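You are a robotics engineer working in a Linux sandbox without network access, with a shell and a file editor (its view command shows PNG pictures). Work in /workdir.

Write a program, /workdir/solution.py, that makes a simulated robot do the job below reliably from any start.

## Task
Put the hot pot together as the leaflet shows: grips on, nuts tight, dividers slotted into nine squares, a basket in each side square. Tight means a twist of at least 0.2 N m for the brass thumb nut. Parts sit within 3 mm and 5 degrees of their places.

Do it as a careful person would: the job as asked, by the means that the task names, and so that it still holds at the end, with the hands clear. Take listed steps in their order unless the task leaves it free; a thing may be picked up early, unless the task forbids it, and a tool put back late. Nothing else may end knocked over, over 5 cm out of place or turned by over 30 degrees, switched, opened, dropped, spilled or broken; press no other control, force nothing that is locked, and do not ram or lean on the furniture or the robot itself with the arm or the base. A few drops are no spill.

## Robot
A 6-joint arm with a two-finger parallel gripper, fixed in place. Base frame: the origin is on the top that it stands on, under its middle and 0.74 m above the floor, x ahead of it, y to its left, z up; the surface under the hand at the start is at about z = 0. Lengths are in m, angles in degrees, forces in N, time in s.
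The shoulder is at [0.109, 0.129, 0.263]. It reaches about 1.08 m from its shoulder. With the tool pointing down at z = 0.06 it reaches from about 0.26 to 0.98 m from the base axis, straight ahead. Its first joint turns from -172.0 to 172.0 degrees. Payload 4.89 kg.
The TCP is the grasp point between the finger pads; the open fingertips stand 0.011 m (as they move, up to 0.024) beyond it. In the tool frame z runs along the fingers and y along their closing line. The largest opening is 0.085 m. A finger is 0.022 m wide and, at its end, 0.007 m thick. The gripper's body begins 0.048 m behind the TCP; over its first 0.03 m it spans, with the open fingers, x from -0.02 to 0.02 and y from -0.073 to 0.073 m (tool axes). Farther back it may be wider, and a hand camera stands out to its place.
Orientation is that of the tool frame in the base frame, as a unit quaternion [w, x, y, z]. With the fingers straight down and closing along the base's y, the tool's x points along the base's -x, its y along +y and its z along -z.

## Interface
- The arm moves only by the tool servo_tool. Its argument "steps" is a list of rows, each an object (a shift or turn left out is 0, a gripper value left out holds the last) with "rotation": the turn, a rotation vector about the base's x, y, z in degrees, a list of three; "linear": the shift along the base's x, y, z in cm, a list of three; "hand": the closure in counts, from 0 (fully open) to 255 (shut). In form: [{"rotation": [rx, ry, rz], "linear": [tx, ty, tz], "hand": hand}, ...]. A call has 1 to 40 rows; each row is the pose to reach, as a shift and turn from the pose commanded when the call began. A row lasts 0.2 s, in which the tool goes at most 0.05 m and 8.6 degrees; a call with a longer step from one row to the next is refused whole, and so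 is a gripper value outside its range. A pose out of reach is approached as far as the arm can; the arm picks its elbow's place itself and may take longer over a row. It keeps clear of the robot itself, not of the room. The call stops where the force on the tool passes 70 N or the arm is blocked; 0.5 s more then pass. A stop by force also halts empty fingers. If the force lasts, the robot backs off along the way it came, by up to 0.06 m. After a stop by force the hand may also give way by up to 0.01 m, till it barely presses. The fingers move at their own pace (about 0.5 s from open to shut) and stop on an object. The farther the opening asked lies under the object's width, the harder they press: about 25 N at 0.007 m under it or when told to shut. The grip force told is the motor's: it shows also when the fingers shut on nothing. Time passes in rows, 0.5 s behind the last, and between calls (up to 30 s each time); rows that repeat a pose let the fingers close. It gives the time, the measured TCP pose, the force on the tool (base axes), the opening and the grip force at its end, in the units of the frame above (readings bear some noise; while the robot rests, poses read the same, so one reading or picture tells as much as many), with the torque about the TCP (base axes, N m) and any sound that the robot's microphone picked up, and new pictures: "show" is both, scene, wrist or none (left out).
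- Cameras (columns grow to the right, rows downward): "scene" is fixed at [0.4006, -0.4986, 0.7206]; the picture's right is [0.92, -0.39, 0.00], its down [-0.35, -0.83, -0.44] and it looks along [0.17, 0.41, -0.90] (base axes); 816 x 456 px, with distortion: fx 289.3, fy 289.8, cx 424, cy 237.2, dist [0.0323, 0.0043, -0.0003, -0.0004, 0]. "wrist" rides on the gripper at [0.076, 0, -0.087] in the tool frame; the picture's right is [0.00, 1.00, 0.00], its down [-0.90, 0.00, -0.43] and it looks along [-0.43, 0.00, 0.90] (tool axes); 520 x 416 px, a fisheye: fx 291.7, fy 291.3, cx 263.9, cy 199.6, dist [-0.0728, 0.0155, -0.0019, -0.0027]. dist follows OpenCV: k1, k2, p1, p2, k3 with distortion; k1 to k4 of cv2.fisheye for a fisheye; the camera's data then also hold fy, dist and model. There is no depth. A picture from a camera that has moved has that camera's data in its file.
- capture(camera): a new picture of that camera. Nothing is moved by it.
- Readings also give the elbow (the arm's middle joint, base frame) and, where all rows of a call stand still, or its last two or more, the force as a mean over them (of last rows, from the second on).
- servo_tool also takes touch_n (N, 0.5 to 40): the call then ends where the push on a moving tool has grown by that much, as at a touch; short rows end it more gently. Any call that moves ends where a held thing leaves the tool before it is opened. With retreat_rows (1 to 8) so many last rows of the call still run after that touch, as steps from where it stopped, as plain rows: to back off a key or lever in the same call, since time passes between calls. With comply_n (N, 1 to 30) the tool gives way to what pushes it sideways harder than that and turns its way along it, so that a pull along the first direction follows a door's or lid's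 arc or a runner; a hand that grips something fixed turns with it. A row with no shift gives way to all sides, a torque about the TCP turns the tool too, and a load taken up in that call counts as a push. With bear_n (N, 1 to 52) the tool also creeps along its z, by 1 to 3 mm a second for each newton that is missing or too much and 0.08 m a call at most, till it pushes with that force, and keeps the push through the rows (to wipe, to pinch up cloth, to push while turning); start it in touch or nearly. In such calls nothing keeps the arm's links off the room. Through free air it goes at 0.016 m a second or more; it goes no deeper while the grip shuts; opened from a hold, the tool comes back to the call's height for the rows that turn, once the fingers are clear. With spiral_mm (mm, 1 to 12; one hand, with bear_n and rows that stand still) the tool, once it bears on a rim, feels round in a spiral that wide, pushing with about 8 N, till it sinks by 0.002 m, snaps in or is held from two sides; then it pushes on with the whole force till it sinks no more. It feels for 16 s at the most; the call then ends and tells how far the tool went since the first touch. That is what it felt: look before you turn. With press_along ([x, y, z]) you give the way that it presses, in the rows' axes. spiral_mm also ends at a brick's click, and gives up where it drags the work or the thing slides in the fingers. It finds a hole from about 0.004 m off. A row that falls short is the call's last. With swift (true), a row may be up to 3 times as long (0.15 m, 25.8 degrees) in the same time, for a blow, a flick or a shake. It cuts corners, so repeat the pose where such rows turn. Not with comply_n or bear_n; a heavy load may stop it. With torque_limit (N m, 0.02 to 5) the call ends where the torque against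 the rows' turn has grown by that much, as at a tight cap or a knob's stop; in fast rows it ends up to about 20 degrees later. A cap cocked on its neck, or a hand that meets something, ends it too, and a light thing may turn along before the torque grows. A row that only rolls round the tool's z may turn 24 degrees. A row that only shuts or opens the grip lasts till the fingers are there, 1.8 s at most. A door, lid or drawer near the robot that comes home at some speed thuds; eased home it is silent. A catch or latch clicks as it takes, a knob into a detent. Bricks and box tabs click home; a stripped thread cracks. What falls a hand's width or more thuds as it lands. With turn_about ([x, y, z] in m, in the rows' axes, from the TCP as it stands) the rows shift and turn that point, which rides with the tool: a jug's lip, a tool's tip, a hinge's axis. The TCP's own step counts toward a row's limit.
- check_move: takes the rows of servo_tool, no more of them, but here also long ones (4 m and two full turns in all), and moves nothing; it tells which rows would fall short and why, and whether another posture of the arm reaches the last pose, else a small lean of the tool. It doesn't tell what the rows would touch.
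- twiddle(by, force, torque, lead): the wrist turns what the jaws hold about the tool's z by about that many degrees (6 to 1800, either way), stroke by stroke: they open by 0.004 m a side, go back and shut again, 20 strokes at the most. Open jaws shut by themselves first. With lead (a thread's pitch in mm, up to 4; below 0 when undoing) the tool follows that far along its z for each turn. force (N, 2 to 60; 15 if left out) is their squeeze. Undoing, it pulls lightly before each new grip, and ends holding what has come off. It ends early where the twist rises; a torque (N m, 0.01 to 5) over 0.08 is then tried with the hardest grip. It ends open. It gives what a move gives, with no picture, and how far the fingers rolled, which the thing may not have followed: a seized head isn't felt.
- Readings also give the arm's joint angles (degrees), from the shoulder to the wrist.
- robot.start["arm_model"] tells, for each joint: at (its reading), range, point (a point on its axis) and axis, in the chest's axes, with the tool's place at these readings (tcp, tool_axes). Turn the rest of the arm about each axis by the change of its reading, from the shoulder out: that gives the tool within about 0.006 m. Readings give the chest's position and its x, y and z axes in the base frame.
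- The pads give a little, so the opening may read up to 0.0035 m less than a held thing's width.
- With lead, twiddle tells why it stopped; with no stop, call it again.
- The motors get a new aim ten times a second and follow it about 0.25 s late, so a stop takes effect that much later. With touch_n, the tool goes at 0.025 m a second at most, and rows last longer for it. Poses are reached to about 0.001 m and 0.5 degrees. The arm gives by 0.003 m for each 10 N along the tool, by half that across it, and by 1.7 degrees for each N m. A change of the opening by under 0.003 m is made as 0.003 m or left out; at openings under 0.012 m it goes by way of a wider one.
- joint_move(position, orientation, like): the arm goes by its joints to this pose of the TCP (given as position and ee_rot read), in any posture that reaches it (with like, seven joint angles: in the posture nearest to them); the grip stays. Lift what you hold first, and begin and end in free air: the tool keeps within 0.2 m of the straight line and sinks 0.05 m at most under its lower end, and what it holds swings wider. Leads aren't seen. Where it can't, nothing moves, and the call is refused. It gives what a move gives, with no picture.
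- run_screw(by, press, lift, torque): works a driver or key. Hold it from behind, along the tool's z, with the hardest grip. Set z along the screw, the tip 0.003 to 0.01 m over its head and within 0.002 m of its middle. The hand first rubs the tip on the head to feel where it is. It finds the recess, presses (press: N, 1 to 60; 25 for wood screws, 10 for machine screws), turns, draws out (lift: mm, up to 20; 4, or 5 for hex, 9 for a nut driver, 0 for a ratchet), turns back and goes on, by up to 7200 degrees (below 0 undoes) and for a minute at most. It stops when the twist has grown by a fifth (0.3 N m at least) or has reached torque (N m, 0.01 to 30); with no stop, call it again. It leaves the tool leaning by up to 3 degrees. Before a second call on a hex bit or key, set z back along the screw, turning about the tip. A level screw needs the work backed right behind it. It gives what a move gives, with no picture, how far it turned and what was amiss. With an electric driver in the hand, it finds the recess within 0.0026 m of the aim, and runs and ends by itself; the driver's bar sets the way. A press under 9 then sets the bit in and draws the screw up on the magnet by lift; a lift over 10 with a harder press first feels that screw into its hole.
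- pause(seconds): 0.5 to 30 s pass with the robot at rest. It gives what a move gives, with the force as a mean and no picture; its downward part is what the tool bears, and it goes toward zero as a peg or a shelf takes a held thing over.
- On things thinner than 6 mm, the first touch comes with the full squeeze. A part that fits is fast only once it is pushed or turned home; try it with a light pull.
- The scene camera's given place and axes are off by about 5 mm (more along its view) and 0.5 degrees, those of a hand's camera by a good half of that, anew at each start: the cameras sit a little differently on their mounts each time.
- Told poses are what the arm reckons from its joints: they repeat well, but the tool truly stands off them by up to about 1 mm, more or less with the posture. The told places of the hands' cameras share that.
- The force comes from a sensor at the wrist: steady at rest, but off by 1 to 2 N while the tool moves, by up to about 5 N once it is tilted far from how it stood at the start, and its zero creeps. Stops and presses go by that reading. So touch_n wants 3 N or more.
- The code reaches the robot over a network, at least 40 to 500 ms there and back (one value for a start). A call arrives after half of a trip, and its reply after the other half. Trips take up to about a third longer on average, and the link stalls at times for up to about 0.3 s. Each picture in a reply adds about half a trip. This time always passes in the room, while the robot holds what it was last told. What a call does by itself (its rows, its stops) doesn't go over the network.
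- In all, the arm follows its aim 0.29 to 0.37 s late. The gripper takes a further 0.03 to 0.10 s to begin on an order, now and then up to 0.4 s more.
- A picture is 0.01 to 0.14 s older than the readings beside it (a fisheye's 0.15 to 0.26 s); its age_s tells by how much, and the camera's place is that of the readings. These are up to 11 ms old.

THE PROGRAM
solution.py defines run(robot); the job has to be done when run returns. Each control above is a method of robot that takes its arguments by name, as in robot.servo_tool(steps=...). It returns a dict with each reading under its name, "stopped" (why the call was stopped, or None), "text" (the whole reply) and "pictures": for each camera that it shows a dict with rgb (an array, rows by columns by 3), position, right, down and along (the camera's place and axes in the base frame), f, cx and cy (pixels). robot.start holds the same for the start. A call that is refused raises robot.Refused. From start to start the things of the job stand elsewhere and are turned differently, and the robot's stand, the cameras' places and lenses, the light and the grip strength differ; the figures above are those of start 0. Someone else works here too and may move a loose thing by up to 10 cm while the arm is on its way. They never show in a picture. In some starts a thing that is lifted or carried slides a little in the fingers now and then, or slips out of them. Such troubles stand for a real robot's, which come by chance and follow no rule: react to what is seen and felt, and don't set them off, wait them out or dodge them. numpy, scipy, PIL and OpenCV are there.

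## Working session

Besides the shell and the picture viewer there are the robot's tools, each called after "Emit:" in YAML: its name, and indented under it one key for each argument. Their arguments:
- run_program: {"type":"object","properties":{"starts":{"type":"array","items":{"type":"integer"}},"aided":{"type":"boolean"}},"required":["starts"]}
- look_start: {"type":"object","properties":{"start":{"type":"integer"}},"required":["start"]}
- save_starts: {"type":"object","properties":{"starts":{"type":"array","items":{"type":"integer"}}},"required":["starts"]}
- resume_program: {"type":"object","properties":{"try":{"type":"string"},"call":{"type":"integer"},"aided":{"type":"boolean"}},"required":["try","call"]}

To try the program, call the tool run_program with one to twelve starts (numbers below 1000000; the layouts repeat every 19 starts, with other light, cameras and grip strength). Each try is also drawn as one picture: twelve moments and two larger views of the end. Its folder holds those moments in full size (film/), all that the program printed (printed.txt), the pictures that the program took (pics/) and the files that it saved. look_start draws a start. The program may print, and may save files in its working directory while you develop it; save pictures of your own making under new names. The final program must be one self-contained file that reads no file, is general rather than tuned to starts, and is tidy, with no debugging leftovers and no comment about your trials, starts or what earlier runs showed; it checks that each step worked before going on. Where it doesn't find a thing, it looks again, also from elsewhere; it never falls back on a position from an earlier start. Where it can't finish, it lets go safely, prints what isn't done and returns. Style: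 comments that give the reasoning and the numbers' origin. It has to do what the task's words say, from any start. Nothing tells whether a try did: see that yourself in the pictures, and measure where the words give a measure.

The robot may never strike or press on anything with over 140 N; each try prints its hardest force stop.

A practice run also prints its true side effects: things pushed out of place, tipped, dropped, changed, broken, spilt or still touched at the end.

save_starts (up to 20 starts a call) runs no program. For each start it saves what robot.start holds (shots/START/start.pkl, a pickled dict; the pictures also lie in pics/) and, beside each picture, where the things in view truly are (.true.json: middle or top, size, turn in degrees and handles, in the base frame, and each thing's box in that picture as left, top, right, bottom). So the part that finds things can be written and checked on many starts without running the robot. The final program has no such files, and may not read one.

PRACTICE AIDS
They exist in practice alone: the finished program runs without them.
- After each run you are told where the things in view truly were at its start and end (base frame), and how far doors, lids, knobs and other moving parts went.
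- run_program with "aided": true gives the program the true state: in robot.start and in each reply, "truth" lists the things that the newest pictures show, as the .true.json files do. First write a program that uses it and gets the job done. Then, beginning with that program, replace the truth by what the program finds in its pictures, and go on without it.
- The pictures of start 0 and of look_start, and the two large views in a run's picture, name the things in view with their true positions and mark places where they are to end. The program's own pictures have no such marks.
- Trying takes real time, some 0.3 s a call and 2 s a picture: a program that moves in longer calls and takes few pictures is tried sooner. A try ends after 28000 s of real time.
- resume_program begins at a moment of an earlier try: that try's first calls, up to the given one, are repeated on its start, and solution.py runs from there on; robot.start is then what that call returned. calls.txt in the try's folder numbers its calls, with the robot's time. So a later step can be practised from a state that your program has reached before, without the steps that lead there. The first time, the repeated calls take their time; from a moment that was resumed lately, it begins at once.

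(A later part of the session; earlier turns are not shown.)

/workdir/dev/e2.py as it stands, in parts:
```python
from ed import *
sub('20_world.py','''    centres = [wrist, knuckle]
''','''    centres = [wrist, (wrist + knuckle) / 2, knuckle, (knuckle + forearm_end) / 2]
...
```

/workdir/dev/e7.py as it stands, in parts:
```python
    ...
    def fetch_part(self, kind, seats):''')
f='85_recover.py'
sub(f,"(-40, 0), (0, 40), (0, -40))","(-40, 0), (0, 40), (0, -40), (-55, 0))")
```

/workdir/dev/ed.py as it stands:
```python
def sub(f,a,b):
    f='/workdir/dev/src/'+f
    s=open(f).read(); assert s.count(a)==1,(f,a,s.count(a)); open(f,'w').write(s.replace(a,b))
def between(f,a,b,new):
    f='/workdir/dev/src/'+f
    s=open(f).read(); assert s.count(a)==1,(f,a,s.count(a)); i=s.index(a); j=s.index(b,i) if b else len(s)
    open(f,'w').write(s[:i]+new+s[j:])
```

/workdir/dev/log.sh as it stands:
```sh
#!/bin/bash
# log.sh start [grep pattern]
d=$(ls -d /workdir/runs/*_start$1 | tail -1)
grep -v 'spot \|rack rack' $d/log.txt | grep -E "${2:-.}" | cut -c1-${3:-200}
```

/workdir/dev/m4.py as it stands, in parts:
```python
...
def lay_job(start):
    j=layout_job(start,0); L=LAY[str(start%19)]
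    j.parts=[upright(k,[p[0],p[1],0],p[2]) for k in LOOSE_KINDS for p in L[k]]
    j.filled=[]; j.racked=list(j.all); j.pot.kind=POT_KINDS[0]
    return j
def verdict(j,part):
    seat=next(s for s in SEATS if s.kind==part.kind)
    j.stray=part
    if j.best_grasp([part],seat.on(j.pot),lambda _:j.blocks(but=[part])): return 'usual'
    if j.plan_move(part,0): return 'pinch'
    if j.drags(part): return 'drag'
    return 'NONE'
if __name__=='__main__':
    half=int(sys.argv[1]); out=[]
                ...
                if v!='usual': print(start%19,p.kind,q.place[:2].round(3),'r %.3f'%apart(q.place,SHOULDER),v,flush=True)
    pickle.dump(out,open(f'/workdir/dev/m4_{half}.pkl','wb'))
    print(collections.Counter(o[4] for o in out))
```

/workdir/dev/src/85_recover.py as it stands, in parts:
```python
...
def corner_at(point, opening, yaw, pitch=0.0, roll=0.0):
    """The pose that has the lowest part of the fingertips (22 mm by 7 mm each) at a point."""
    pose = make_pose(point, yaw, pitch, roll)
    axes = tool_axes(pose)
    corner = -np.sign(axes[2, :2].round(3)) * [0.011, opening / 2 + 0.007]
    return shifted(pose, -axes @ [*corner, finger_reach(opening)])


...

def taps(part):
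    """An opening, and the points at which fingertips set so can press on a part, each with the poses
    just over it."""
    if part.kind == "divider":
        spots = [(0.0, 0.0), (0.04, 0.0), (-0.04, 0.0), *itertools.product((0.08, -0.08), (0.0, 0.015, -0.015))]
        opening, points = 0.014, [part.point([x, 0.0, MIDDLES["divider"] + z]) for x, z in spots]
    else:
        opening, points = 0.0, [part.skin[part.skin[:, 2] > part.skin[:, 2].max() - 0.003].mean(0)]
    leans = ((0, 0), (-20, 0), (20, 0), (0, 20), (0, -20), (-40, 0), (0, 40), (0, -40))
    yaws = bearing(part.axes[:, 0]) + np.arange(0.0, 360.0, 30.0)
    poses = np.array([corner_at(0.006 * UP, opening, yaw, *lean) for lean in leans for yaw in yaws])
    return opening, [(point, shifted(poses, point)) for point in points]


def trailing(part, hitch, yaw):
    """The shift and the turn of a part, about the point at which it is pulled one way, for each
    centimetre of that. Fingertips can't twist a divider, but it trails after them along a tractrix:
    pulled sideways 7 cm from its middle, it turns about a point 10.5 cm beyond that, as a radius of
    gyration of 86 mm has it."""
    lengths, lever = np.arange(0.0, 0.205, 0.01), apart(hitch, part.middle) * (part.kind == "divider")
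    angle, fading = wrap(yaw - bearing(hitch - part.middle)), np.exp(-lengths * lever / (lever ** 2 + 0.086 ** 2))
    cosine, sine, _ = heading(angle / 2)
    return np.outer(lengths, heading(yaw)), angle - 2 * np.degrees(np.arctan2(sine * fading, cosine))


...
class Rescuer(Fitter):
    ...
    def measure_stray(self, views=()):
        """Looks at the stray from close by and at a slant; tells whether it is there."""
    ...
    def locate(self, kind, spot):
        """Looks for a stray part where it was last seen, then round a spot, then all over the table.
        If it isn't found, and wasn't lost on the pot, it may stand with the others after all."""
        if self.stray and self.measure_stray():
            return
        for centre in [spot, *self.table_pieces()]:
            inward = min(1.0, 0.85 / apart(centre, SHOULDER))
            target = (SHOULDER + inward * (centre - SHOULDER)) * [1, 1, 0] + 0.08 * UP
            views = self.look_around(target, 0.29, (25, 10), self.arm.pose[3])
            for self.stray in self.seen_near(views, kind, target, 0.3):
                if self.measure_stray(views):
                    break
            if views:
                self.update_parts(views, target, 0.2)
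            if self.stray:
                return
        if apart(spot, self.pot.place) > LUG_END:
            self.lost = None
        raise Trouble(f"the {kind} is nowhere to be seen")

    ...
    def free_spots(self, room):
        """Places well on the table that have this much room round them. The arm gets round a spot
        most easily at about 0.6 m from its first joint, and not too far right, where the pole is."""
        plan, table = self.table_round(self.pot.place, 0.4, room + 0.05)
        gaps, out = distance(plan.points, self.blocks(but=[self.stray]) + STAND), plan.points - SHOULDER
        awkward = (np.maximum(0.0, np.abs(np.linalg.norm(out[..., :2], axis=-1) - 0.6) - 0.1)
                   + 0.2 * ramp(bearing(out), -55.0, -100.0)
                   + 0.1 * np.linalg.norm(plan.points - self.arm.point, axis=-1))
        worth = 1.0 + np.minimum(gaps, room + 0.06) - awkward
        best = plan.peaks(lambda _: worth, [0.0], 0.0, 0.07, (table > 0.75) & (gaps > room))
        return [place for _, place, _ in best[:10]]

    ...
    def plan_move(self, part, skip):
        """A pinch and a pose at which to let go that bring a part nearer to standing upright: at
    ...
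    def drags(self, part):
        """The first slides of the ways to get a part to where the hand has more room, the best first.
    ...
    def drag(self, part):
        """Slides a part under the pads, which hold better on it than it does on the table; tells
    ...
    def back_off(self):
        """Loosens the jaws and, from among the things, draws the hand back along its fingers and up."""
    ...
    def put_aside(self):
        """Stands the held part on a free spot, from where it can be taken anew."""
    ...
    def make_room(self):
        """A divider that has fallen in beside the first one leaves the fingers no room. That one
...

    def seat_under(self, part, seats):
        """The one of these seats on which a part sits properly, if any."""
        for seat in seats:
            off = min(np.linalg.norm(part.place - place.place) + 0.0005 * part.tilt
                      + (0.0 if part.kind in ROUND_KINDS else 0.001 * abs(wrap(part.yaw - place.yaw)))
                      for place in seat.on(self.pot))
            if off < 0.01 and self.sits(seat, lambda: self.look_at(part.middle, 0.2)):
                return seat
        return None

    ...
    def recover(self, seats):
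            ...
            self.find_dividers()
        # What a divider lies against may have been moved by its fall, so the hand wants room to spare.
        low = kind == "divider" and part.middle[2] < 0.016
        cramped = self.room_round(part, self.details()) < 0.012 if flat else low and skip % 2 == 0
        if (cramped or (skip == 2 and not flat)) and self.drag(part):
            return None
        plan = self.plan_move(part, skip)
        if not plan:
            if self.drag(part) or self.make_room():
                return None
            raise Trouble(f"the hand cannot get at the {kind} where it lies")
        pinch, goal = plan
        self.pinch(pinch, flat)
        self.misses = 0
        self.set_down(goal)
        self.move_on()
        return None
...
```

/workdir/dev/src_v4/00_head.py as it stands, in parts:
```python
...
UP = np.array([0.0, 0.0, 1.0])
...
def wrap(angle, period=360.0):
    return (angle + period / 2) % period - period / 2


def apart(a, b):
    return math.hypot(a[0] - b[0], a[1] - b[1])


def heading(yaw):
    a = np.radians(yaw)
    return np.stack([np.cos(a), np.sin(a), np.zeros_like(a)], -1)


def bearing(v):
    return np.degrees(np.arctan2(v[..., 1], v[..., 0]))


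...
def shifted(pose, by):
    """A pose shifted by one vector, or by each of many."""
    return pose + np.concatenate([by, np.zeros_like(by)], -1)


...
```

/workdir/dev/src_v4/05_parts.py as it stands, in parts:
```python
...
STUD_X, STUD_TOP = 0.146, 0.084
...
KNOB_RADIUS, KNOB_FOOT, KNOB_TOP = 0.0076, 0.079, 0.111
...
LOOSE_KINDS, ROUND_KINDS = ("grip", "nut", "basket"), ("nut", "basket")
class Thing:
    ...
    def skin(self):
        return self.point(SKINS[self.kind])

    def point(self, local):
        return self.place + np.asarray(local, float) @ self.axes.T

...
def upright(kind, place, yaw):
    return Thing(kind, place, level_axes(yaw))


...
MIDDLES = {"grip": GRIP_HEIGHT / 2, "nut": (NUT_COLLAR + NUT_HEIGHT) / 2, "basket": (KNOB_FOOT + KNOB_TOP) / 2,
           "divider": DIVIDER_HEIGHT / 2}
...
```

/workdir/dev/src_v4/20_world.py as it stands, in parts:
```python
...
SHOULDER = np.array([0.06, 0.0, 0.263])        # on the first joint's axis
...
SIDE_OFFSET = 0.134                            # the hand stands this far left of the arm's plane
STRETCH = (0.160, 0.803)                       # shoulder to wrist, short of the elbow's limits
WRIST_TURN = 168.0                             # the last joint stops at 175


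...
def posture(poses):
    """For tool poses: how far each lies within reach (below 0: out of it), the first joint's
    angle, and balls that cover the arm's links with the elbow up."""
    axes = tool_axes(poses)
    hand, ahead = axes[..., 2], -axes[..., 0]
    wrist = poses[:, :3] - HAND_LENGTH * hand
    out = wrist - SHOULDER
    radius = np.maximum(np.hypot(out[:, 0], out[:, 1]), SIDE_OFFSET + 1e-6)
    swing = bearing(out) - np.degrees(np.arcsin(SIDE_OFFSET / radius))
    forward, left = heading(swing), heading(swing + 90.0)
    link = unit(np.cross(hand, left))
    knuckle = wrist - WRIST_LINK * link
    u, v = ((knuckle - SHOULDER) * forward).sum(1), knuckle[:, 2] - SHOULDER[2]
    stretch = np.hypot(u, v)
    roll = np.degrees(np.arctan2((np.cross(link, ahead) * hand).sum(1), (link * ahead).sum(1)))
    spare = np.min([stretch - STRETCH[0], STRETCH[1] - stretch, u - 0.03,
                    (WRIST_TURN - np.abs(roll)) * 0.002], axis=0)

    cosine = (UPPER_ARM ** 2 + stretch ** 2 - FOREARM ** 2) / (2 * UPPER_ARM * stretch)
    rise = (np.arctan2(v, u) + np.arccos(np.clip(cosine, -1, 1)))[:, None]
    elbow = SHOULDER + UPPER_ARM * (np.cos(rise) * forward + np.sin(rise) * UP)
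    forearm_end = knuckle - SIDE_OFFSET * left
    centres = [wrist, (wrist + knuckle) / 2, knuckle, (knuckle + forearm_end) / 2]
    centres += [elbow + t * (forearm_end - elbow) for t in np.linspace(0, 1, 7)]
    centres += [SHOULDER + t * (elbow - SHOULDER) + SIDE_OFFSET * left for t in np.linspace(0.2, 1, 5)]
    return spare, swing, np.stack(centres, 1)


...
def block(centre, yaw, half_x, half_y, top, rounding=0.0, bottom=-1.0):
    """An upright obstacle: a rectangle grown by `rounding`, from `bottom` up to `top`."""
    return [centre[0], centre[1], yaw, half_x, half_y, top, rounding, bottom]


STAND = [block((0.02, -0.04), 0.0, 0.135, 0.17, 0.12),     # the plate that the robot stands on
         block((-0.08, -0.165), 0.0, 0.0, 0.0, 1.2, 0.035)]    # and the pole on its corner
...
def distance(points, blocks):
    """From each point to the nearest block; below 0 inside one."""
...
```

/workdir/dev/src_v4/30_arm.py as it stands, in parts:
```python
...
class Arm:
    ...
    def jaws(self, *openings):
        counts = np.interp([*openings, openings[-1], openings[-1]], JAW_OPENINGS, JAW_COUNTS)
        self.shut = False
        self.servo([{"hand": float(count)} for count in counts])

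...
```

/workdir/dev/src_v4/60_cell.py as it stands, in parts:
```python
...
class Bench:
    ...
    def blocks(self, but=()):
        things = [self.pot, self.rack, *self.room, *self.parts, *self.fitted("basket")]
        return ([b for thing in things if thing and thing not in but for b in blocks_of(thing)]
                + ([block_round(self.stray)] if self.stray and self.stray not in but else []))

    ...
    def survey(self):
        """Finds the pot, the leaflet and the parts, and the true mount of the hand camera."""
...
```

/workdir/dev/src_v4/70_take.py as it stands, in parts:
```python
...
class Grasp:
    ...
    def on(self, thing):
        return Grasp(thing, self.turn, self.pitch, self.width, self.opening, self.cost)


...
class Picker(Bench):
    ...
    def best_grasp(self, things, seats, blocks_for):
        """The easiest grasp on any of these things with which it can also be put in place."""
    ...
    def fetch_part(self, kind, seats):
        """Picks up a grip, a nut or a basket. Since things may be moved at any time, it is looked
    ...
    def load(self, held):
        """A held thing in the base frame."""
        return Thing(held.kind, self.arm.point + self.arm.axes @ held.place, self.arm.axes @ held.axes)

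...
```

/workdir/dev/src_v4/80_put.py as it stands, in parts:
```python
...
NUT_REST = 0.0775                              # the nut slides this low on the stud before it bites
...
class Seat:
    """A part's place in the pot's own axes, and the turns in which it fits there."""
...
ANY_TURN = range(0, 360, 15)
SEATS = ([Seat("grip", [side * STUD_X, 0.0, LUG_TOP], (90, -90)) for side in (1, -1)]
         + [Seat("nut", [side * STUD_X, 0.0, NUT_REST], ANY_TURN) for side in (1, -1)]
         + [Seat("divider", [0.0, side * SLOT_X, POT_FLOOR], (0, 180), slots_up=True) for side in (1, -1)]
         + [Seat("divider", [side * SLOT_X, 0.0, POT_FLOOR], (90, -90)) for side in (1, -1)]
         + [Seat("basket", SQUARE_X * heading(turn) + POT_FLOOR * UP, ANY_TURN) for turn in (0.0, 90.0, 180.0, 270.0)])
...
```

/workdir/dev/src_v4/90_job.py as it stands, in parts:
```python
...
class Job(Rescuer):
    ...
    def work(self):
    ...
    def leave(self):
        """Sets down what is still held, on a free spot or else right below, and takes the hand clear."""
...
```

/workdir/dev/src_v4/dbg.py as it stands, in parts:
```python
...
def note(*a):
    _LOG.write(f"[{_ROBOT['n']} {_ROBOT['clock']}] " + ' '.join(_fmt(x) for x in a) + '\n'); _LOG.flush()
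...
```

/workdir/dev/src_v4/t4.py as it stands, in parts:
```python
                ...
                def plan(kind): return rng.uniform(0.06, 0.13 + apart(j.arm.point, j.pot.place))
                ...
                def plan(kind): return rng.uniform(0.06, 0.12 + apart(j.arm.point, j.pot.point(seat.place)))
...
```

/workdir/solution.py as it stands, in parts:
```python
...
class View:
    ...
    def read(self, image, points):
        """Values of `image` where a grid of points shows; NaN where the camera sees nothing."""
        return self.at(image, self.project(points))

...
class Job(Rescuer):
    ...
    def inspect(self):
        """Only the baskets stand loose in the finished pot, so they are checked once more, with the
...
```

Emit:
run_program:
  starts: [17]

```text
start 17: the program ran to its end; ended at 104 s after 54 calls; force stops 0; side effects: none; picture: runs/075_start17/film.png
truly, at the start (base frame, m): hot pot middle [0.305, -0.45, 0.042], turned -90.0 degrees; divider middle [0.41, -0.084, 0.039], turned -13.0 degrees; divider middle [0.401, -0.124, 0.039], turned -13.0 degrees; divider middle [0.393, -0.163, 0.039], turned -13.0 degrees; divider middle [0.384, -0.202, 0.039], turned -13.0 degrees; dipping basket middle [0.46, -0.578, 0.055], turned 1.0 degrees; dipping basket middle [0.459, -0.842, 0.055], turned -35.0 degrees; dipping basket middle [0.135, -0.514, 0.055], turned -48.0 degrees; dipping basket middle [0.211, -0.785, 0.055], turned -65.0 degrees; wooden grip middle [0.324, -0.758, 0.007], turned 76.0 degrees; wooden grip middle [0.366, -0.949, 0.007], turned -68.0 degrees; brass thumb nut middle [0.305, -0.849, 0.007], turned 55.0 degrees; brass thumb nut middle [0.106, -0.799, 0.007], turned 121.0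 degrees
truly, at the end (base frame, m): hot pot middle [0.305, -0.45, 0.042], turned -90.0 degrees; divider middle [0.41, -0.084, 0.039], turned -13.0 degrees; divider middle [0.401, -0.124, 0.039], turned -13.0 degrees; divider middle [0.393, -0.163, 0.039], turned -13.0 degrees; divider middle [0.384, -0.202, 0.039], turned -13.0 degrees; dipping basket middle [0.46, -0.578, 0.055], turned 1.0 degrees; dipping basket middle [0.459, -0.842, 0.055], turned -35.0 degrees; dipping basket middle [0.135, -0.514, 0.055], turned -48.0 degrees; dipping basket middle [0.211, -0.785, 0.055], turned -65.0 degrees; wooden grip middle [0.324, -0.758, 0.007], turned 76.0 degrees; wooden grip middle [0.366, -0.949, 0.007], turned -68.0 degrees
[ 0.23672075 -0.72855156 -0.64278761] [0.06154081]
1.04 0.7819 every row is in reach
1.043 0.7849 every row is in reach
1.046 0.788 every row is in reach
1.049 0.791 every row is in reach
1.052 0.794 every row is in reach
1.055 0.797 every row is in reach
1.058 0.8001 every row is in reach
1.061 0.8031 every row is in reach
1.064 0.8061 every row is in reach
1.067 0.8092 every row is in reach
1.07 0.8122 every row is in reach
1.073 0.8152 every row is in reach
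1.076 0.8183 every row is in reach
1.079 0.8213 would fall short: row 1 (row 1: joint 3 at its end (1 is at the shoulder); short by 0.004 m and 0.0 degrees; no clear posture reaches the last pose fr
1.082 0.8243 would fall short: row 1 (row 1: joint 3 at its end (1 is at the shoulder); short by 0.008 m and 0.0 degrees; no clear posture reaches the last pose fr
1.04 0.7819 [ 0.29 -0.56  0.3  -0.28  0.01  0.04] [[-81.1, 78.3, 0.0, 34.1, 162.0, 82.8, -96.1], [270.0, -80.0]] 86.2
1.044 0.7859 [-0.28  0.34 -0.3   0.23  0.02  0.04] [[-80.9, 79.5, 0.0, 31.6, 160.7, 83.4, -95.6], [270.0, -80.0]] 87.9
1.048 0.79 [ 0.16 -0.07  0.3   0.23  0.02  0.04] [[-80.9, 80.4, 0.0, 29.7, 159.7, 83.4, -95.6], [270.0, -80.0]] 89.7
1.052 0.794 [-0.21  0.13  0.2  -0.28  0.09 -0.47] [[-80.9, 81.6, 0.0, 27.5, 159.2, 83.0, -96.0], [270.0, -80.0]] 91.5
1.056 0.7981 [ 0.23 -0.28 -0.1   0.24  0.04 -0.06] [[-80.8, 82.5, 0.0, 25.1, 157.2, 83.4, -95.6], [270.0, -80.0]] 93.2
1.06 0.8021 [-0.13  0.42 -0.6  -0.28  0.01  0.04] [[-80.8, 84.0, 0.0, 21.9, 155.4, 83.0, -95.9], [270.0, -80.0]] 95.1
1.064 0.8061 [ 0.1  -0.29  0.3   0.25  0.02  0.09] [[-80.7, 85.4, 0.0, 19.1, 154.0, 83.5, -95.5], [270.0, -80.0]] 96.8
1.068 0.8102 [-0.26  0.41  0.   -0.27 -0.01  0.19] [[-80.8, 87.6, 0.0, 14.3, 151.3, 83.1, -95.9], [270.0, -80.0]] 98.6
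1.072 0.8142 [-0.32 -0.49  0.3   0.14  0.1  -0.16] [[-80.6, 89.5, 0.0, 10.7, 150.1, 83.6, -95.5], [270.0, -80.0]] 100.3
1.076 0.8183 [ 0.71 -1.   -0.2  -0.32 -0.35 -0.02] [[-80.8, 93.5, 0.0, 2.1, 145.2, 82.9, -95.7], [270.0, -80.0]] 102.3
a move ended early: out of reach
1.08 0.8223 [ 1.95 -4.8  -0.2  -0.32 -0.35 -0.02] [[-80.8, 93.4, 0.0, 2.1, 145.2, 82.9, -95.7], [270.0, -80.0]] 103.6
```

```bash
cd /workdir/dev; cp /workdir/dev/final_v4.py /workdir/solution.py; python3 - <<'E'
exec(open('ed.py').read())
import inspect
print(inspect.signature(sub))
E
cat ed.py
```

```text
(f, a, b)
def sub(f,a,b):
    f='/workdir/dev/src/'+f
    s=open(f).read(); assert s.count(a)==1,(f,a,s.count(a)); open(f,'w').write(s.replace(a,b))
def between(f,a,b,new):
    f='/workdir/dev/src/'+f
    s=open(f).read(); assert s.count(a)==1,(f,a,s.count(a)); i=s.index(a); j=s.index(b,i) if b else len(s)
    open(f,'w').write(s[:i]+new+s[j:])
```

```bash
cd /workdir/dev; python3 - <<'E'
exec(open('ed.py').read())
sub('20_world.py','''STRETCH = (0.160, 0.803)                       # shoulder to wrist, short of the elbow's limits
''','''STRETCH = (0.160, 0.803)                       # shoulder to wrist, short of the elbow's limits
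RESERVE = 0.009                                # more, for a hand that leans by over 42 degrees to gain reach
''')
sub('20_world.py','''    spare = np.min([stretch - STRETCH[0], STRETCH[1] - stretch, u - 0.03,
                    (WRIST_TURN - np.abs(roll)) * 0.002], axis=0)
''','''    longest = STRETCH[1] + RESERVE * (hand[:, 2] > -0.74)
    spare = np.min([stretch - STRETCH[0], longest - stretch, u - 0.03, (WRIST_TURN - np.abs(roll)) * 0.002], axis=0)
''')
between('85_recover.py','def taps(part):','def trailing(','''def taps(part):
    """An opening, and the points at which fingertips set so can press on a part, each with the poses
    just over it. The steepest leans reach 7 cm farther than the open jaws can."""
    leans = [(0, 0), (-20, 0), (20, 0), (0, 20), (0, -20), (-40, 0), (0, 40), (0, -40)]
    if part.kind == "divider":
        spots = [(0.0, 0.0), (0.04, 0.0), (-0.04, 0.0), *itertools.product((0.08, -0.08), (0.0, 0.015, -0.015))]
        opening, points = 0.014, [part.point([x, 0.0, MIDDLES["divider"] + z]) for x, z in spots]
    else:
        top = part.skin[part.skin[:, 2] > part.skin[:, 2].max() - 0.003]
        level_grip = part.kind == "grip" and abs(part.axes[2, 0]) < 0.03
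        opening, points = 0.0, top.mean(0) + np.outer((0.0, 0.03, -0.03) if level_grip else 0.0, part.axes[:, 0])
        leans += [(-40, 35), (-40, -35), (0, 55), (0, -55)]
    yaws = bearing(part.axes[:, 0]) + np.arange(0.0, 360.0, 30.0)
    poses = np.array([corner_at(0.006 * UP, opening, yaw, *lean) for lean in leans for yaw in yaws])
    return opening, [(point, shifted(poses, point)) for point in points]


''')
E
cat > m5.py <<'E'
exec(open('/workdir/dev/m4.py').read().split("if __name__")[0])
half=int(sys.argv[1]); C=[c for c in pickle.load(open(f'/workdir/dev/m4_{half}.pkl','rb')) if c[4] in sys.argv[2:]]
j=None; last=None
for start,kind,place,yaw,v,parts in C:
    if start!=last: j=lay_job(start); last=start
    order=LOOSE_KINDS.index(kind); j.filled=list(SEATS[:[0,2,8][order]]); j.racked=list(j.all) if order<2 else []
    j.parts=[upright(*p) for p in parts]; t=time.time()
    q=upright(kind,place,yaw); w=verdict(j,q)
    extra=''
    if w=='drag':
        s=j.drags(q)[0]; extra='len %d lean %s'%(len(s.poses),s.poses[0][4:])
    print(start%19,kind,place[:2].round(3),'r %.3f'%apart(place,SHOULDER),'rad %.0f'%wrap(yaw-bearing(place-SHOULDER),180.0),v,'->',w,extra,'%.1fs'%(time.time()-t),flush=True)
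E
(timeout 550 python3 m5.py 0 NONE drag > /tmp/m4_0.txt 2>&1 &) ; timeout 550 python3 m5.py 1 NONE drag > /tmp/m4_1.txt 2>&1; sleep 20; cat /tmp/m4_0.txt /tmp/m4_1.txt
```

```text
13 grip [ 0.534 -0.915] r 1.031 rad -33 drag -> usual  0.1s
15 grip [ 0.361 -0.985] r 1.030 rad -53 drag -> usual  0.0s
15 grip [ 0.423 -1.015] r 1.078 rad -56 NONE -> NONE  0.2s
15 grip [ 0.488 -0.992] r 1.080 rad -59 NONE -> NONE  0.2s
15 grip [ 0.518 -0.93 ] r 1.037 rad -62 NONE -> drag len 21 lean [-40.   0.] 2.8s
17 grip [ 0.454 -0.938] r 1.017 rad -89 NONE -> drag len 20 lean [-40.   0.] 2.5s
17 grip [ 0.306 -1.015] r 1.045 rad -80 NONE -> NONE  0.2s
17 grip [ 0.372 -1.036] r 1.082 rad -83 NONE -> NONE  0.2s
17 grip [ 0.433 -1.004] r 1.071 rad -86 NONE -> NONE  0.2s
2 basket [ 1.022 -0.545] r 1.105 rad 30 NONE -> NONE  0.8s
2 basket [ 0.955 -0.654] r 1.108 rad 36 NONE -> NONE  0.6s
2 basket [ 1.011 -0.613] r 1.131 rad 33 NONE -> NONE  0.6s
2 basket [ 1.114 -0.257] r 1.085 rad 14 NONE -> NONE  0.7s
2 basket [ 1.116 -0.325] r 1.105 rad 17 NONE -> NONE  0.7s
2 basket [ 1.003 -0.532] r 1.083 rad 29 NONE -> drag len 20 lean [ 0. 55.] 2.0s
2 basket [ 0.938 -0.641] r 1.087 rad 36 NONE -> drag len 20 lean [ 0. 55.] 1.2s
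4 nut [ 0.584 -0.644] r 0.830 rad 51 NONE -> NONE  0.6s
4 basket [ 0.354 -1.051] r 1.092 rad 74 NONE -> pinch  0.6s
4 basket [ 0.481 -1.029] r 1.112 rad 68 NONE -> NONE  0.6s
6 grip [ 0.564 -0.822] r 0.964 rad 34 drag -> drag len 12 lean [  0. -40.] 1.8s
6 grip [ 0.478 -0.916] r 1.007 rad 41 drag -> drag len 12 lean [  0. -40.] 1.4s
6 nut [ 0.224 -1.054] r 1.067 rad 81 NONE -> drag len 20 lean [ 0. 55.] 0.9s
6 basket [ 0.438 -1.027] r 1.095 rad 70 NONE -> NONE  0.7s
10 nut [ 1.08  -0.332] r 1.073 rad 18 NONE -> NONE  0.4s
10 nut [ 1.023 -0.294] r 1.007 rad 17 NONE -> NONE  0.4s
10 nut [ 1.055 -0.457] r 1.095 rad 25 NONE -> NONE  0.4s
10 nut [ 1.093 -0.4  ] r 1.108 rad 21 NONE -> NONE  0.4s
16 nut [0.267 0.093] r 0.227 rad -24 drag -> drag len 15 lean [  0. -20.] 1.1s
18 grip [ 0.101 -1.046] r 1.047 rad 34 drag -> drag len 17 lean [-40. -35.] 2.2s
18 nut [ 0.398 -1.01 ] r 1.066 rad 71 NONE -> NONE  0.4s
18 nut [ 0.458 -0.977] r 1.055 rad 68 NONE -> NONE  0.4s
1 grip [ 0.428 -0.938] r 1.008 rad 57 drag -> drag len 15 lean [  0. -40.] 1.5s
1 grip [ 0.484 -0.979] r 1.067 rad 55 NONE -> NONE  0.9s
1 grip [ 0.552 -0.968] r 1.086 rad 51 NONE -> drag len 3 lean [-40. -35.] 2.6s
1 grip [ 0.593 -0.912] r 1.056 rad 48 NONE -> drag len 20 lean [ 0. 40.] 1.0s
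1 grip [ 0.394 -0.927] r 0.985 rad 16 drag -> drag len 10 lean [  0. -20.] 1.9s
3 grip [ 0.285 -1.051] r 1.075 rad 24 NONE -> NONE  0.6s
3 grip [ 0.351 -1.069] r 1.108 rad 21 NONE -> NONE  0.1s
3 grip [ 0.411 -1.035] r 1.093 rad 17 NONE -> NONE  0.2s
7 grip [0.106 1.057] r 1.058 rad -9 NONE -> drag len 17 lean [-40.   0.] 3.3s
7 grip [0.038 1.068] r 1.068 rad -13 NONE -> NONE  0.2s
7 grip [-0.018  1.027] r 1.030 rad -16 NONE -> NONE  0.2s
7 grip [-0.029  0.959] r 0.963 rad -17 drag -> drag len 14 lean [-40.  35.] 3.5s
7 nut [-0.138  0.794] r 0.819 rad 76 NONE -> NONE  0.4s
9 nut [ 1.027 -0.46 ] r 1.070 rad 25 NONE -> NONE  0.4s
9 nut [ 0.99  -0.401] r 1.013 rad 23 NONE -> NONE  0.4s
9 nut [ 0.953 -0.564] r 1.056 rad 32 NONE -> NONE  0.3s
9 nut [ 1.012 -0.527] r 1.088 rad 29 NONE -> NONE  0.3s
11 grip [ 1.049 -0.248] r 1.019 rad 74 NONE -> drag len 20 lean [ 0. 40.] 11.6s
11 grip [ 0.988 -0.215] r 0.953 rad 73 drag -> pinch  0.1s
11 grip [ 1.034 -0.375] r 1.043 rad 81 NONE -> drag len 17 lean [  0. -40.] 4.7s
11 grip [ 1.067 -0.314] r 1.055 rad 77 NONE -> NONE  0.2s
```

```bash
cd /workdir/dev; cat > m6.py <<'E'
exec(open('/workdir/dev/m4.py').read().split("if __name__")[0])
half=int(sys.argv[1]); C=[c for c in pickle.load(open(f'/workdir/dev/m4_{half}.pkl','rb')) if c[4]=='NONE']
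j=None; last=None
for start,kind,place,yaw,v,parts in C:
    if start!=last: j=lay_job(start); last=start; room=j.room
    order=LOOSE_KINDS.index(kind); j.filled=list(SEATS[:[0,2,8][order]]); j.racked=list(j.all) if order<2 else []
    j.parts=[upright(*p) for p in parts]; j.room=room
    q=upright(kind,place,yaw)
    if verdict(j,q)!='NONE': continue
    j.parts=[]; a=verdict(j,q); b=c=''
    if a=='NONE':
        j.room=room[1:]; b=verdict(j,q)
        if b=='NONE': j.room=[]; c=verdict(j,q)
    print(start%19,kind,place[:2].round(3),'r %.3f'%apart(place,SHOULDER),'rad %.0f'%wrap(yaw-bearing(place-SHOULDER),180.0),'no parts:',a,'| no leaflet:',b,'| no wall:',c,flush=True)
E
(timeout 550 python3 m6.py 0 > /tmp/m4_0.txt 2>&1 &) ; timeout 550 python3 m6.py 1 > /tmp/m4_1.txt 2>&1; sleep 20; cat /tmp/m4_0.txt /tmp/m4_1.txt
```

```text
15 grip [ 0.423 -1.015] r 1.078 rad -56 no parts: drag | no leaflet:  | no wall: 
15 grip [ 0.488 -0.992] r 1.080 rad -59 no parts: drag | no leaflet:  | no wall: 
17 grip [ 0.306 -1.015] r 1.045 rad -80 no parts: usual | no leaflet:  | no wall: 
17 grip [ 0.372 -1.036] r 1.082 rad -83 no parts: NONE | no leaflet: NONE | no wall: NONE
17 grip [ 0.433 -1.004] r 1.071 rad -86 no parts: drag | no leaflet:  | no wall: 
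2 basket [ 1.022 -0.545] r 1.105 rad 30 no parts: NONE | no leaflet: NONE | no wall: NONE
2 basket [ 0.955 -0.654] r 1.108 rad 36 no parts: NONE | no leaflet: NONE | no wall: NONE
2 basket [ 1.011 -0.613] r 1.131 rad 33 no parts: NONE | no leaflet: NONE | no wall: NONE
2 basket [ 1.114 -0.257] r 1.085 rad 14 no parts: NONE | no leaflet: pinch | no wall: 
2 basket [ 1.116 -0.325] r 1.105 rad 17 no parts: NONE | no leaflet: NONE | no wall: NONE
4 nut [ 0.584 -0.644] r 0.830 rad 51 no parts: drag | no leaflet:  | no wall: 
4 basket [ 0.481 -1.029] r 1.112 rad 68 no parts: NONE | no leaflet: NONE | no wall: NONE
6 basket [ 0.438 -1.027] r 1.095 rad 70 no parts: NONE | no leaflet: NONE | no wall: NONE
10 nut [ 1.08  -0.332] r 1.073 rad 18 no parts: NONE | no leaflet: NONE | no wall: NONE
10 nut [ 1.023 -0.294] r 1.007 rad 17 no parts: usual | no leaflet:  | no wall: 
10 nut [ 1.055 -0.457] r 1.095 rad 25 no parts: NONE | no leaflet: NONE | no wall: NONE
10 nut [ 1.093 -0.4  ] r 1.108 rad 21 no parts: NONE | no leaflet: NONE | no wall: NONE
18 nut [ 0.398 -1.01 ] r 1.066 rad 71 no parts: pinch | no leaflet:  | no wall: 
18 nut [ 0.458 -0.977] r 1.055 rad 68 no parts: usual | no leaflet:  | no wall: 
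1 grip [ 0.484 -0.979] r 1.067 rad 55 no parts: drag | no leaflet:  | no wall: 
3 grip [ 0.285 -1.051] r 1.075 rad 24 no parts: drag | no leaflet:  | no wall: 
3 grip [ 0.351 -1.069] r 1.108 rad 21 no parts: NONE | no leaflet: NONE | no wall: NONE
3 grip [ 0.411 -1.035] r 1.093 rad 17 no parts: drag | no leaflet:  | no wall: 
7 grip [0.038 1.068] r 1.068 rad -13 no parts: NONE | no leaflet: drag | no wall: 
7 grip [-0.018  1.027] r 1.030 rad -16 no parts: NONE | no leaflet: pinch | no wall: 
7 nut [-0.138  0.794] r 0.819 rad 76 no parts: NONE | no leaflet: usual | no wall: 
9 nut [ 1.027 -0.46 ] r 1.070 rad 25 no parts: drag | no leaflet:  | no wall: 
9 nut [ 0.99  -0.401] r 1.013 rad 23 no parts: usual | no leaflet:  | no wall: 
9 nut [ 0.953 -0.564] r 1.056 rad 32 no parts: usual | no leaflet:  | no wall: 
9 nut [ 1.012 -0.527] r 1.088 rad 29 no parts: NONE | no leaflet: NONE | no wall: NONE
11 grip [ 1.067 -0.314] r 1.055 rad 77 no parts: drag | no leaflet:  | no wall: 
```

```bash
cd /workdir/dev; sed -n 1,75p src/80_put.py; grep -n "free_spots\|put_aside\|fetch_part" src/[0-9]*.py
```

```text
# ---------------------------------------------------------------------------------- fitting

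NUT_REST = 0.0775                              # the nut slides this low on the stud before it bites

# The height of a thing's foot from which it is felt down, with room for a slide in the jaws.
LEAD_IN = {"grip": STUD_TOP + 0.012, "nut": STUD_TOP + 0.012, "divider": RIM_TOP + 0.016, "basket": RIM_TOP + 0.016}
# So close to its seat's height a thing can't be standing on an edge any more, and may have slid
# by as much. A grip may slide by more than that, so the camera has to follow it.
NEARLY_DOWN = {"grip": 0.003, "nut": 0.005, "divider": 0.018, "basket": 0.022}


class Seat:
    """A part's place in the pot's own axes, and the turns in which it fits there."""

    def __init__(self, kind, place, turns, slots_up=False):
        self.kind, self.place, self.turns, self.slots_up = kind, np.array(place), turns, slots_up

    def on(self, pot):
        return [upright(self.kind, pot.point(self.place), pot.yaw + turn) for turn in self.turns]


ANY_TURN = range(0, 360, 15)
SEATS = ([Seat("grip", [side * STUD_X, 0.0, LUG_TOP], (90, -90)) for side in (1, -1)]
         + [Seat("nut", [side * STUD_X, 0.0, NUT_REST], ANY_TURN) for side in (1, -1)]
         + [Seat("divider", [0.0, side * SLOT_X, POT_FLOOR], (0, 180), slots_up=True) for side in (1, -1)]
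         + [Seat("divider", [side * SLOT_X, 0.0, POT_FLOOR], (90, -90)) for side in (1, -1)]
         + [Seat("basket", SQUARE_X * heading(turn) + POT_FLOOR * UP, ANY_TURN) for turn in (0.0, 90.0, 180.0, 270.0)])


class Fitter(Picker):
    """Puts held things in their places on the pot."""
    spirals_left = 9               # feeling round may drag the pot by 5 mm, and it has to stay within 5 cm

    def open_seats(self):
        """The empty seats of the leaflet's first step that is not done."""
        empty = [seat for seat in SEATS if seat not in self.filled]
        return [seat for seat in empty if (seat.kind, seat.slots_up) == (empty[0].kind, empty[0].slots_up)]

    def fit_pot(self, views, pot, leeway, reaches=(8, 4, 2)):
        """The pot by these pictures, and how well it fits. The edges of the baskets' knobs, of a stray
        part and of what is held (then there is just one picture) would pass for the pot's own."""
        bodies = [basket.point(BODIES["basket"]) for basket in self.fitted("basket")]
        bodies += [part.skin for part in (self.stray, self.held and self.load(self.held)) if part]
        pot, share, _ = fit([view.without(bodies) for view in views], pot, leeway, reaches)
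        note('pot', pot, share, (pot.place - self.pot.place) * 1e3)  #DBG
        return upright(pot.kind, pot.place * [1, 1, 0], pot.yaw), share

    def look_into_pot(self, *yaws):
        """Measures the pot, which slides and turns when it is worked on, from above its middle. The
        camera's errors drop out between opposite yaws, and also with the one yaw that the hand will
        have at work. A fit that moves the pot far is repeated on new pictures."""
        away = 0.31 if self.held and self.held.kind == "basket" else 0.26
        for _ in range(4):
            views = [self.look_at(self.pot.point([0, 0, 0.06]), away, yaw + TURNS, (15, 0, 30)) for yaw in yaws]
            pot, share = self.fit_pot(views, self.pot, ON_TABLE)
            if share > 0.4 and apart(pot.place, self.pot.place) < 0.015:
                self.pot = pot
                return
            for _, place, turn in spot_pots(views, self.pot.place, 0.15)[:1]:
                guess = upright(self.pot.kind, place, self.pot.yaw + wrap(turn - self.pot.yaw, 180.0))
                pot, share = self.fit_pot(views, guess, ON_TABLE, (14, 6, 3))
                if share > 0.4:
                    self.pot = pot
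        raise Trouble("the pot is not where it was")

    def pot_stands(self, view, kind):
        """Checks the pot in a picture from just over a seat. From over its inside that also tells
        its place as the hand sees it; over a lug too little of it shows for that."""
        pot, share = self.fit_pot([view], self.pot, UNTURNED)
        inside = kind in ("divider", "basket")
        stands = share > 0.4 and apart(pot.place, self.pot.place) < (0.003 if inside else 0.008)
        if stands and inside:
            self.pot = pot
        return stands

src/70_take.py:129:    def fetch_part(self, kind, seats):
src/85_recover.py:202:    def free_spots(self, room):
src/85_recover.py:287:        spots = self.free_spots(0.12 if part.kind == "divider" else 0.06)
src/85_recover.py:502:    def put_aside(self):
src/85_recover.py:506:                               self.free_spots(0.12 if kind == "divider" else 0.06))
src/90_job.py:25:                self.fetch_part(seat.kind, seat.on(self.pot))
src/90_job.py:51:            self.put_aside()
src/90_job.py:86:                self.put_aside()
```

```bash
cd /workdir/dev; python3 - <<'E'
exec(open('ed.py').read())
sub('70_take.py','''    def fetch_part(self, kind, seats):
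        """Picks up a grip, a nut or a basket. Since things may be moved at any time, it is looked
        at from above with its neighbours, and once more between the open jaws."""
        def of_kind():
            return [part for part in self.parts if part.kind == kind]
''','''    def fetch_part(self, kind, seats, at=None):
        """Picks up a grip, a nut or a basket: any, or the one `at` a place. Since things may be moved at
        any time, it is looked at from above with its neighbours, and once more between the open jaws."""
        def of_kind():
            return [part for part in self.parts if part.kind == kind and (at is None or apart(part.place, at) < 0.02)]
''')
sub('85_recover.py','''        if self.stray and self.measure_stray():
            return
        for centre''','''        if self.stray and self.stray.kind == kind and self.measure_stray():
            return
        self.stray = None
        for centre''')
sub('85_recover.py','def free_spots(self, room):','def free_spots(self, room, shunned=()):')
sub('85_recover.py','''        gaps, out = distance(plan.points, self.blocks(but=[self.stray]) + STAND), plan.points - SHOULDER
''','''        gaps, out = distance(plan.points, [*self.blocks(but=[self.stray]), *STAND, *shunned]), plan.points - SHOULDER
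''')
sub('85_recover.py','def put_aside(self):','def put_aside(self, shunned=()):')
sub('85_recover.py','''                               self.free_spots(0.12 if kind == "divider" else 0.06))''','''                               self.free_spots(0.12 if kind == "divider" else 0.06, shunned))''')
sub('85_recover.py','''    def seat_under(self, part, seats):''','''    def in_the_way(self, part):
        """The loose part, if any, that has to go before the hand can get at this one. At the end of
        its reach the arm lies low, so that may be one under the wrist, 0.3 m or so from the fingers."""
        standing = self.parts
        near = sorted(standing, key=lambda other: apart(other.place, part.middle))
        try:
            for count, other in enumerate(near, 1):
                self.parts = near[count:]
                if apart(other.place, part.middle) < 0.45 and (self.plan_move(part, 0) or self.drags(part)):
                    return other
            return None
        finally:
            self.parts = standing

    def clear_way(self, part):
        """Stands a part that is in the way somewhere else, off the arm's line; tells whether it did."""
        other, stray = self.in_the_way(part), self.stray
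        seats = other and next(seat for seat in SEATS if seat.kind == other.kind).on(self.pot)
        if not (other and self.best_grasp([other], seats, lambda _: self.blocks(but=[other]))):
            return False
        note('in the way', other)  #DBG
        self.fetch_part(other.kind, seats, other.place)
        inward = bearing(SHOULDER - part.middle)
        self.put_aside([block(part.middle + 0.2 * heading(inward), inward, 0.25, 0.2, KNOB_TOP)])
        self.parts.append(upright(other.kind, self.stray.place * [1, 1, 0], self.stray.yaw))
        self.stray, self.lost = stray, stray.middle
        self.back_off()
        return True

    def seat_under(self, part, seats):''')
sub('85_recover.py','if self.drag(part) or self.make_room():','if self.drag(part) or self.make_room() or self.clear_way(part):')
E
cat > src/t15.py <<'E'

def run(robot):
    j = Job(robot); j.back_off(); j.survey()
    seat = min(SEATS[:2], key=lambda s: apart(s.on(j.pot)[0].place, np.array([0.305, -0.305, 0])))
    if seat is not SEATS[0]: j.pot = upright('pot', j.pot.place, j.pot.yaw + 180)
    j.finish(SEATS[0]); del SEATS[2:4]; SEATS[:] = SEATS
    finish = Job.finish
    def stop(s, seat):
        finish(s, seat); raise KeyboardInterrupt
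    Job.finish = stop
    SEATS.append(Seat("nut", [STUD_X, 0.0, NUT_REST], ANY_TURN))
    try: j.work()
    except Trouble as t: print('Stopped', t); j.leave()
    except KeyboardInterrupt: print('done')
E
sed -i 's/; del SEATS\[2:4\]; SEATS\[:\] = SEATS//; /SEATS.append/d' src/t15.py; cat src/t15.py; ./build.sh t15.py
```

```text
def run(robot):
    j = Job(robot); j.back_off(); j.survey()
    seat = min(SEATS[:2], key=lambda s: apart(s.on(j.pot)[0].place, np.array([0.305, -0.305, 0])))
    if seat is not SEATS[0]: j.pot = upright('pot', j.pot.place, j.pot.yaw + 180)
    j.finish(SEATS[0])
    finish = Job.finish
    def stop(s, seat):
        finish(s, seat); raise KeyboardInterrupt
    Job.finish = stop
    try: j.work()
    except Trouble as t: print('Stopped', t); j.leave()
    except KeyboardInterrupt: print('done')
2842 solution.py
```

Emit:
resume_program:
  try: "071_start131"
  call: 78

```text
start 131: the program ran to its end; ended at 528 s after 138 calls; force stops 0; side effects: none; picture: runs/076_start131/film.png
truly, at the start (base frame, m): hot pot middle [0.305, -0.45, 0.042], turned -90.0 degrees; divider middle [0.41, -0.084, 0.039], turned -13.0 degrees; divider middle [0.402, -0.123, 0.039], turned -13.0 degrees; divider middle [0.393, -0.162, 0.039], turned -13.0 degrees; divider middle [0.384, -0.201, 0.039], turned -13.0 degrees; dipping basket middle [0.46, -0.578, 0.055], turned 1.0 degrees; dipping basket middle [0.459, -0.842, 0.055], turned -35.0 degrees; dipping basket middle [0.135, -0.514, 0.055], turned -48.0 degrees; dipping basket middle [0.211, -0.785, 0.055], turned -65.0 degrees; wooden grip middle [0.324, -0.758, 0.007], turned 76.0 degrees; wooden grip middle [0.366, -0.949, 0.007], turned -68.0 degrees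; brass thumb nut middle [0.305, -0.849, 0.007], turned 55.0 degrees; brass thumb nut middle [0.106, -0.799, 0.007], turned 121.0 degrees; leaflet middle [0.612, -0.466, 0.133], turned -92.0 degrees; divider rack middle [0.397, -0.143, 0.014], turned -103.0 degrees
truly, at the end (base frame, m): hot pot middle [0.305, -0.45, 0.042], turned -90.0 degrees; divider middle [0.41, -0.084, 0.039], turned -13.0 degrees; divider middle [0.402, -0.123, 0.039], turned -13.0 degrees; divider middle [0.393, -0.162, 0.039], turned -13.0 degrees; divider middle [0.384, -0.201, 0.039], turned -13.0 degrees; dipping basket middle [0.46, -0.578, 0.055], turned 1.0 degrees; dipping basket middle [0.459, -0.842, 0.055], turned -35.0 degrees; dipping basket middle [0.616, 0.0, 0.055], turned 15.0 degrees; wooden grip middle [0.305, -0.305, 0.065], turned 90.0 degrees; wooden grip middle [0.305, -0.596, 0.065], turned -90.0 degrees; brass thumb nut middle [0.305, -0.849, 0.007], turned 55.0 degrees; brass thumb nut middle [0.106, -0.799, 0.007], turned 121.0 degrees; leaflet middle [0.612, -0.466, 0.133], turned -92.0 degrees
Setback: the grip does not stand so that it can be taken as usual
done
```

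```bash
cd /workdir; dev/log.sh 131 . 190 | grep -v ' pot pot' | tail -45
```

```text
[24 235.6] wall 0.6897 0.225 0
[24 235.6] == grip False None
[32 259.1] TROUBLE the grip does not stand so that it can be taken as usual 
[32 259.1] == grip True None
[32 259.1] == grip False [ 0.3139 -1.0265  0.    ]
[44 292.4] body grip[314.4,-1024.9,4.0 yaw 23.31 tilt 0.0,17.2] 17.44 4 ((81 6) (99 90) (80 13) (77 17))
[44 292.4] body grip[353.0,-1045.0,167.1 yaw 1.55 tilt 41.6,3.7] 46.74 3 ((500 47) (496 89) (503 46) (492 47))
[44 292.4] body grip[298.9,-1007.7,31.3 yaw -211.01 tilt 25.2,51.2] 94.68 4 ((256 29) (239 95) (242 52) (253 29))
[44 292.4] near ((grip[315.3,-1027.8,0.0 yaw 22.21 tilt 0.0,0.0] 0.7433) (grip[353.0,-1045.0,167.1 yaw 1.55 tilt 41.6,3.7] 0.1875) (grip[315.3,-1027.9,0.0 yaw 22.13 tilt 0.0,0.0] 0.7427))
[50 307.3] body grip[316.6,-1028.6,0.2 yaw 22.24 tilt -0.0,3.0] 3.011 3 ((55 3) (151 82) (64 6) (65 7))
[50 307.3] near ((grip[316.2,-1028.3,0.2 yaw 22.42 tilt 0.0,0.0] 0.8854))
[50 307.3] located grip[316.2,-1028.3,0.2 yaw 22.42 tilt 0.0,0.0] 0.0003684
[50 307.3] in the way basket[212.1,-785.1,0.0 yaw 0.00 tilt 0.0,0.0]
[55 319.9] hover basket[212.6,-785.5,0.1 yaw -134.97 tilt -0.0,-0.0] 0.8636 [ 0.5379 -0.372   0.0866]
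[61 332.4] shut 0.0152 0.0161 38.6 [   0.21   -0.79    0.11 -135.44    0.24   -0.27] (0 0 -0.1)
[61 332.4] grasp basket[212.6,-785.5,0.0 yaw 0.00 tilt 0.0,0.0] 225 0
[62 333.6] load basket 0 [-0.8314  0.8142 -0.0056] 0.003746 0.8429
[62 333.6] lift away 0.09806 0
[69 353.3]   STOP servo_tool stopped in row 13: touch (0.616 -0.0005 0.1044) (-0.4 -0.1 -0.7) 0.0157
[69 353.3] lowered -0.6918 (-0.4 -0.1 -0.7)
[69 353.3] set down [  0.62  -0.     0.1  -60.26  -0.21  -0.14] -0.6918
[74 362.3] == grip False [ 0.3162 -1.0283  0.0072]
[83 384.2] body grip[316.2,-1028.3,0.3 yaw 22.36 tilt 0.0,2.9] 2.897 3 ((50 3) (151 82) (57 6) (58 7))
[83 384.2] body grip[316.5,-1028.3,0.1 yaw 22.04 tilt 0.0,2.5] 2.452 3 ((142 2) (220 73) (151 6) (155 8))
[83 384.2] near ((grip[315.9,-1028.2,0.1 yaw 22.40 tilt -0.0,0.0] 0.9062) (grip[315.9,-1028.2,0.1 yaw 22.40 tilt -0.0,0.0] 0.9062))
[83 384.2] located grip[315.9,-1028.2,0.1 yaw 22.40 tilt -0.0,0.0] 0.0004523
[93 420.7] dragged [-109.33  142.99    0.      0.  ] to [ 0.2066 -0.8852  0.0071] 22.4 (1.1 -0.7 9)
[97 428.3] == grip False [ 0.3159 -1.0282  0.0071]
[109 462.9] body grip[206.2,-875.8,0.3 yaw 20.46 tilt 0.3,0.7] 0.7273 4 ((55 1) (222 47) (62 1) (62 1))
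[109 462.9] body grip[213.5,-895.0,116.1 yaw -235.93 tilt 7.5,56.6] 94.37 2 ((259 11) (242 94) (276 45) (272 41))
[109 462.9] near ((grip[206.4,-876.1,0.3 yaw 20.47 tilt 0.0,0.0] 0.8887) (grip[213.5,-895.0,116.1 yaw -235.93 tilt 7.5,56.6] 0.1875))
[109 462.9] located grip[206.4,-876.1,0.3 yaw 20.47 tilt 0.0,0.0] 0.0001357
[109 462.9] == grip False None
[120 490.8] hover grip[206.3,-876.5,-0.0 yaw 20.45 tilt -0.0,0.0] 0.8828 [-0.1126 -0.3618 -0.0137]
[126 503.6] shut 0.028 0.028 38.4 [   0.21   -0.88    0.03 -159.61   -0.11   -0.02] (-0.2 0.1 -0.1)
[126 503.6] grasp grip[206.3,-876.5,-0.0 yaw 20.45 tilt 0.0,0.0] 180 0
[127 504.8] load grip 0 [-0.0261  0.6765 -0.0078] -0.007239 0.967
[127 504.8] lift away 0.1878 0
[130 511.3] load grip 0 [-0.0464  0.3438 -0.2381] -0.06623 0.978
[130 511.3] load grip 0.005 [-0.0449  0.3462 -0.2382] -0.06762 0.989
[135 523.4]   STOP servo_tool stopped in row 23: touch (0.3044 -0.5967 0.0857) (-0.5 0.1 0.5) 0.028
[135 523.4] lowered -0.09338 (-0.5 0.1 0.5)
[135 523.4] aside 0.6801
[138 528.1] sits grip 0.9297 [ 0.0514 -0.7357 -0.0893]
[138 528.1] cpu 13.42
```

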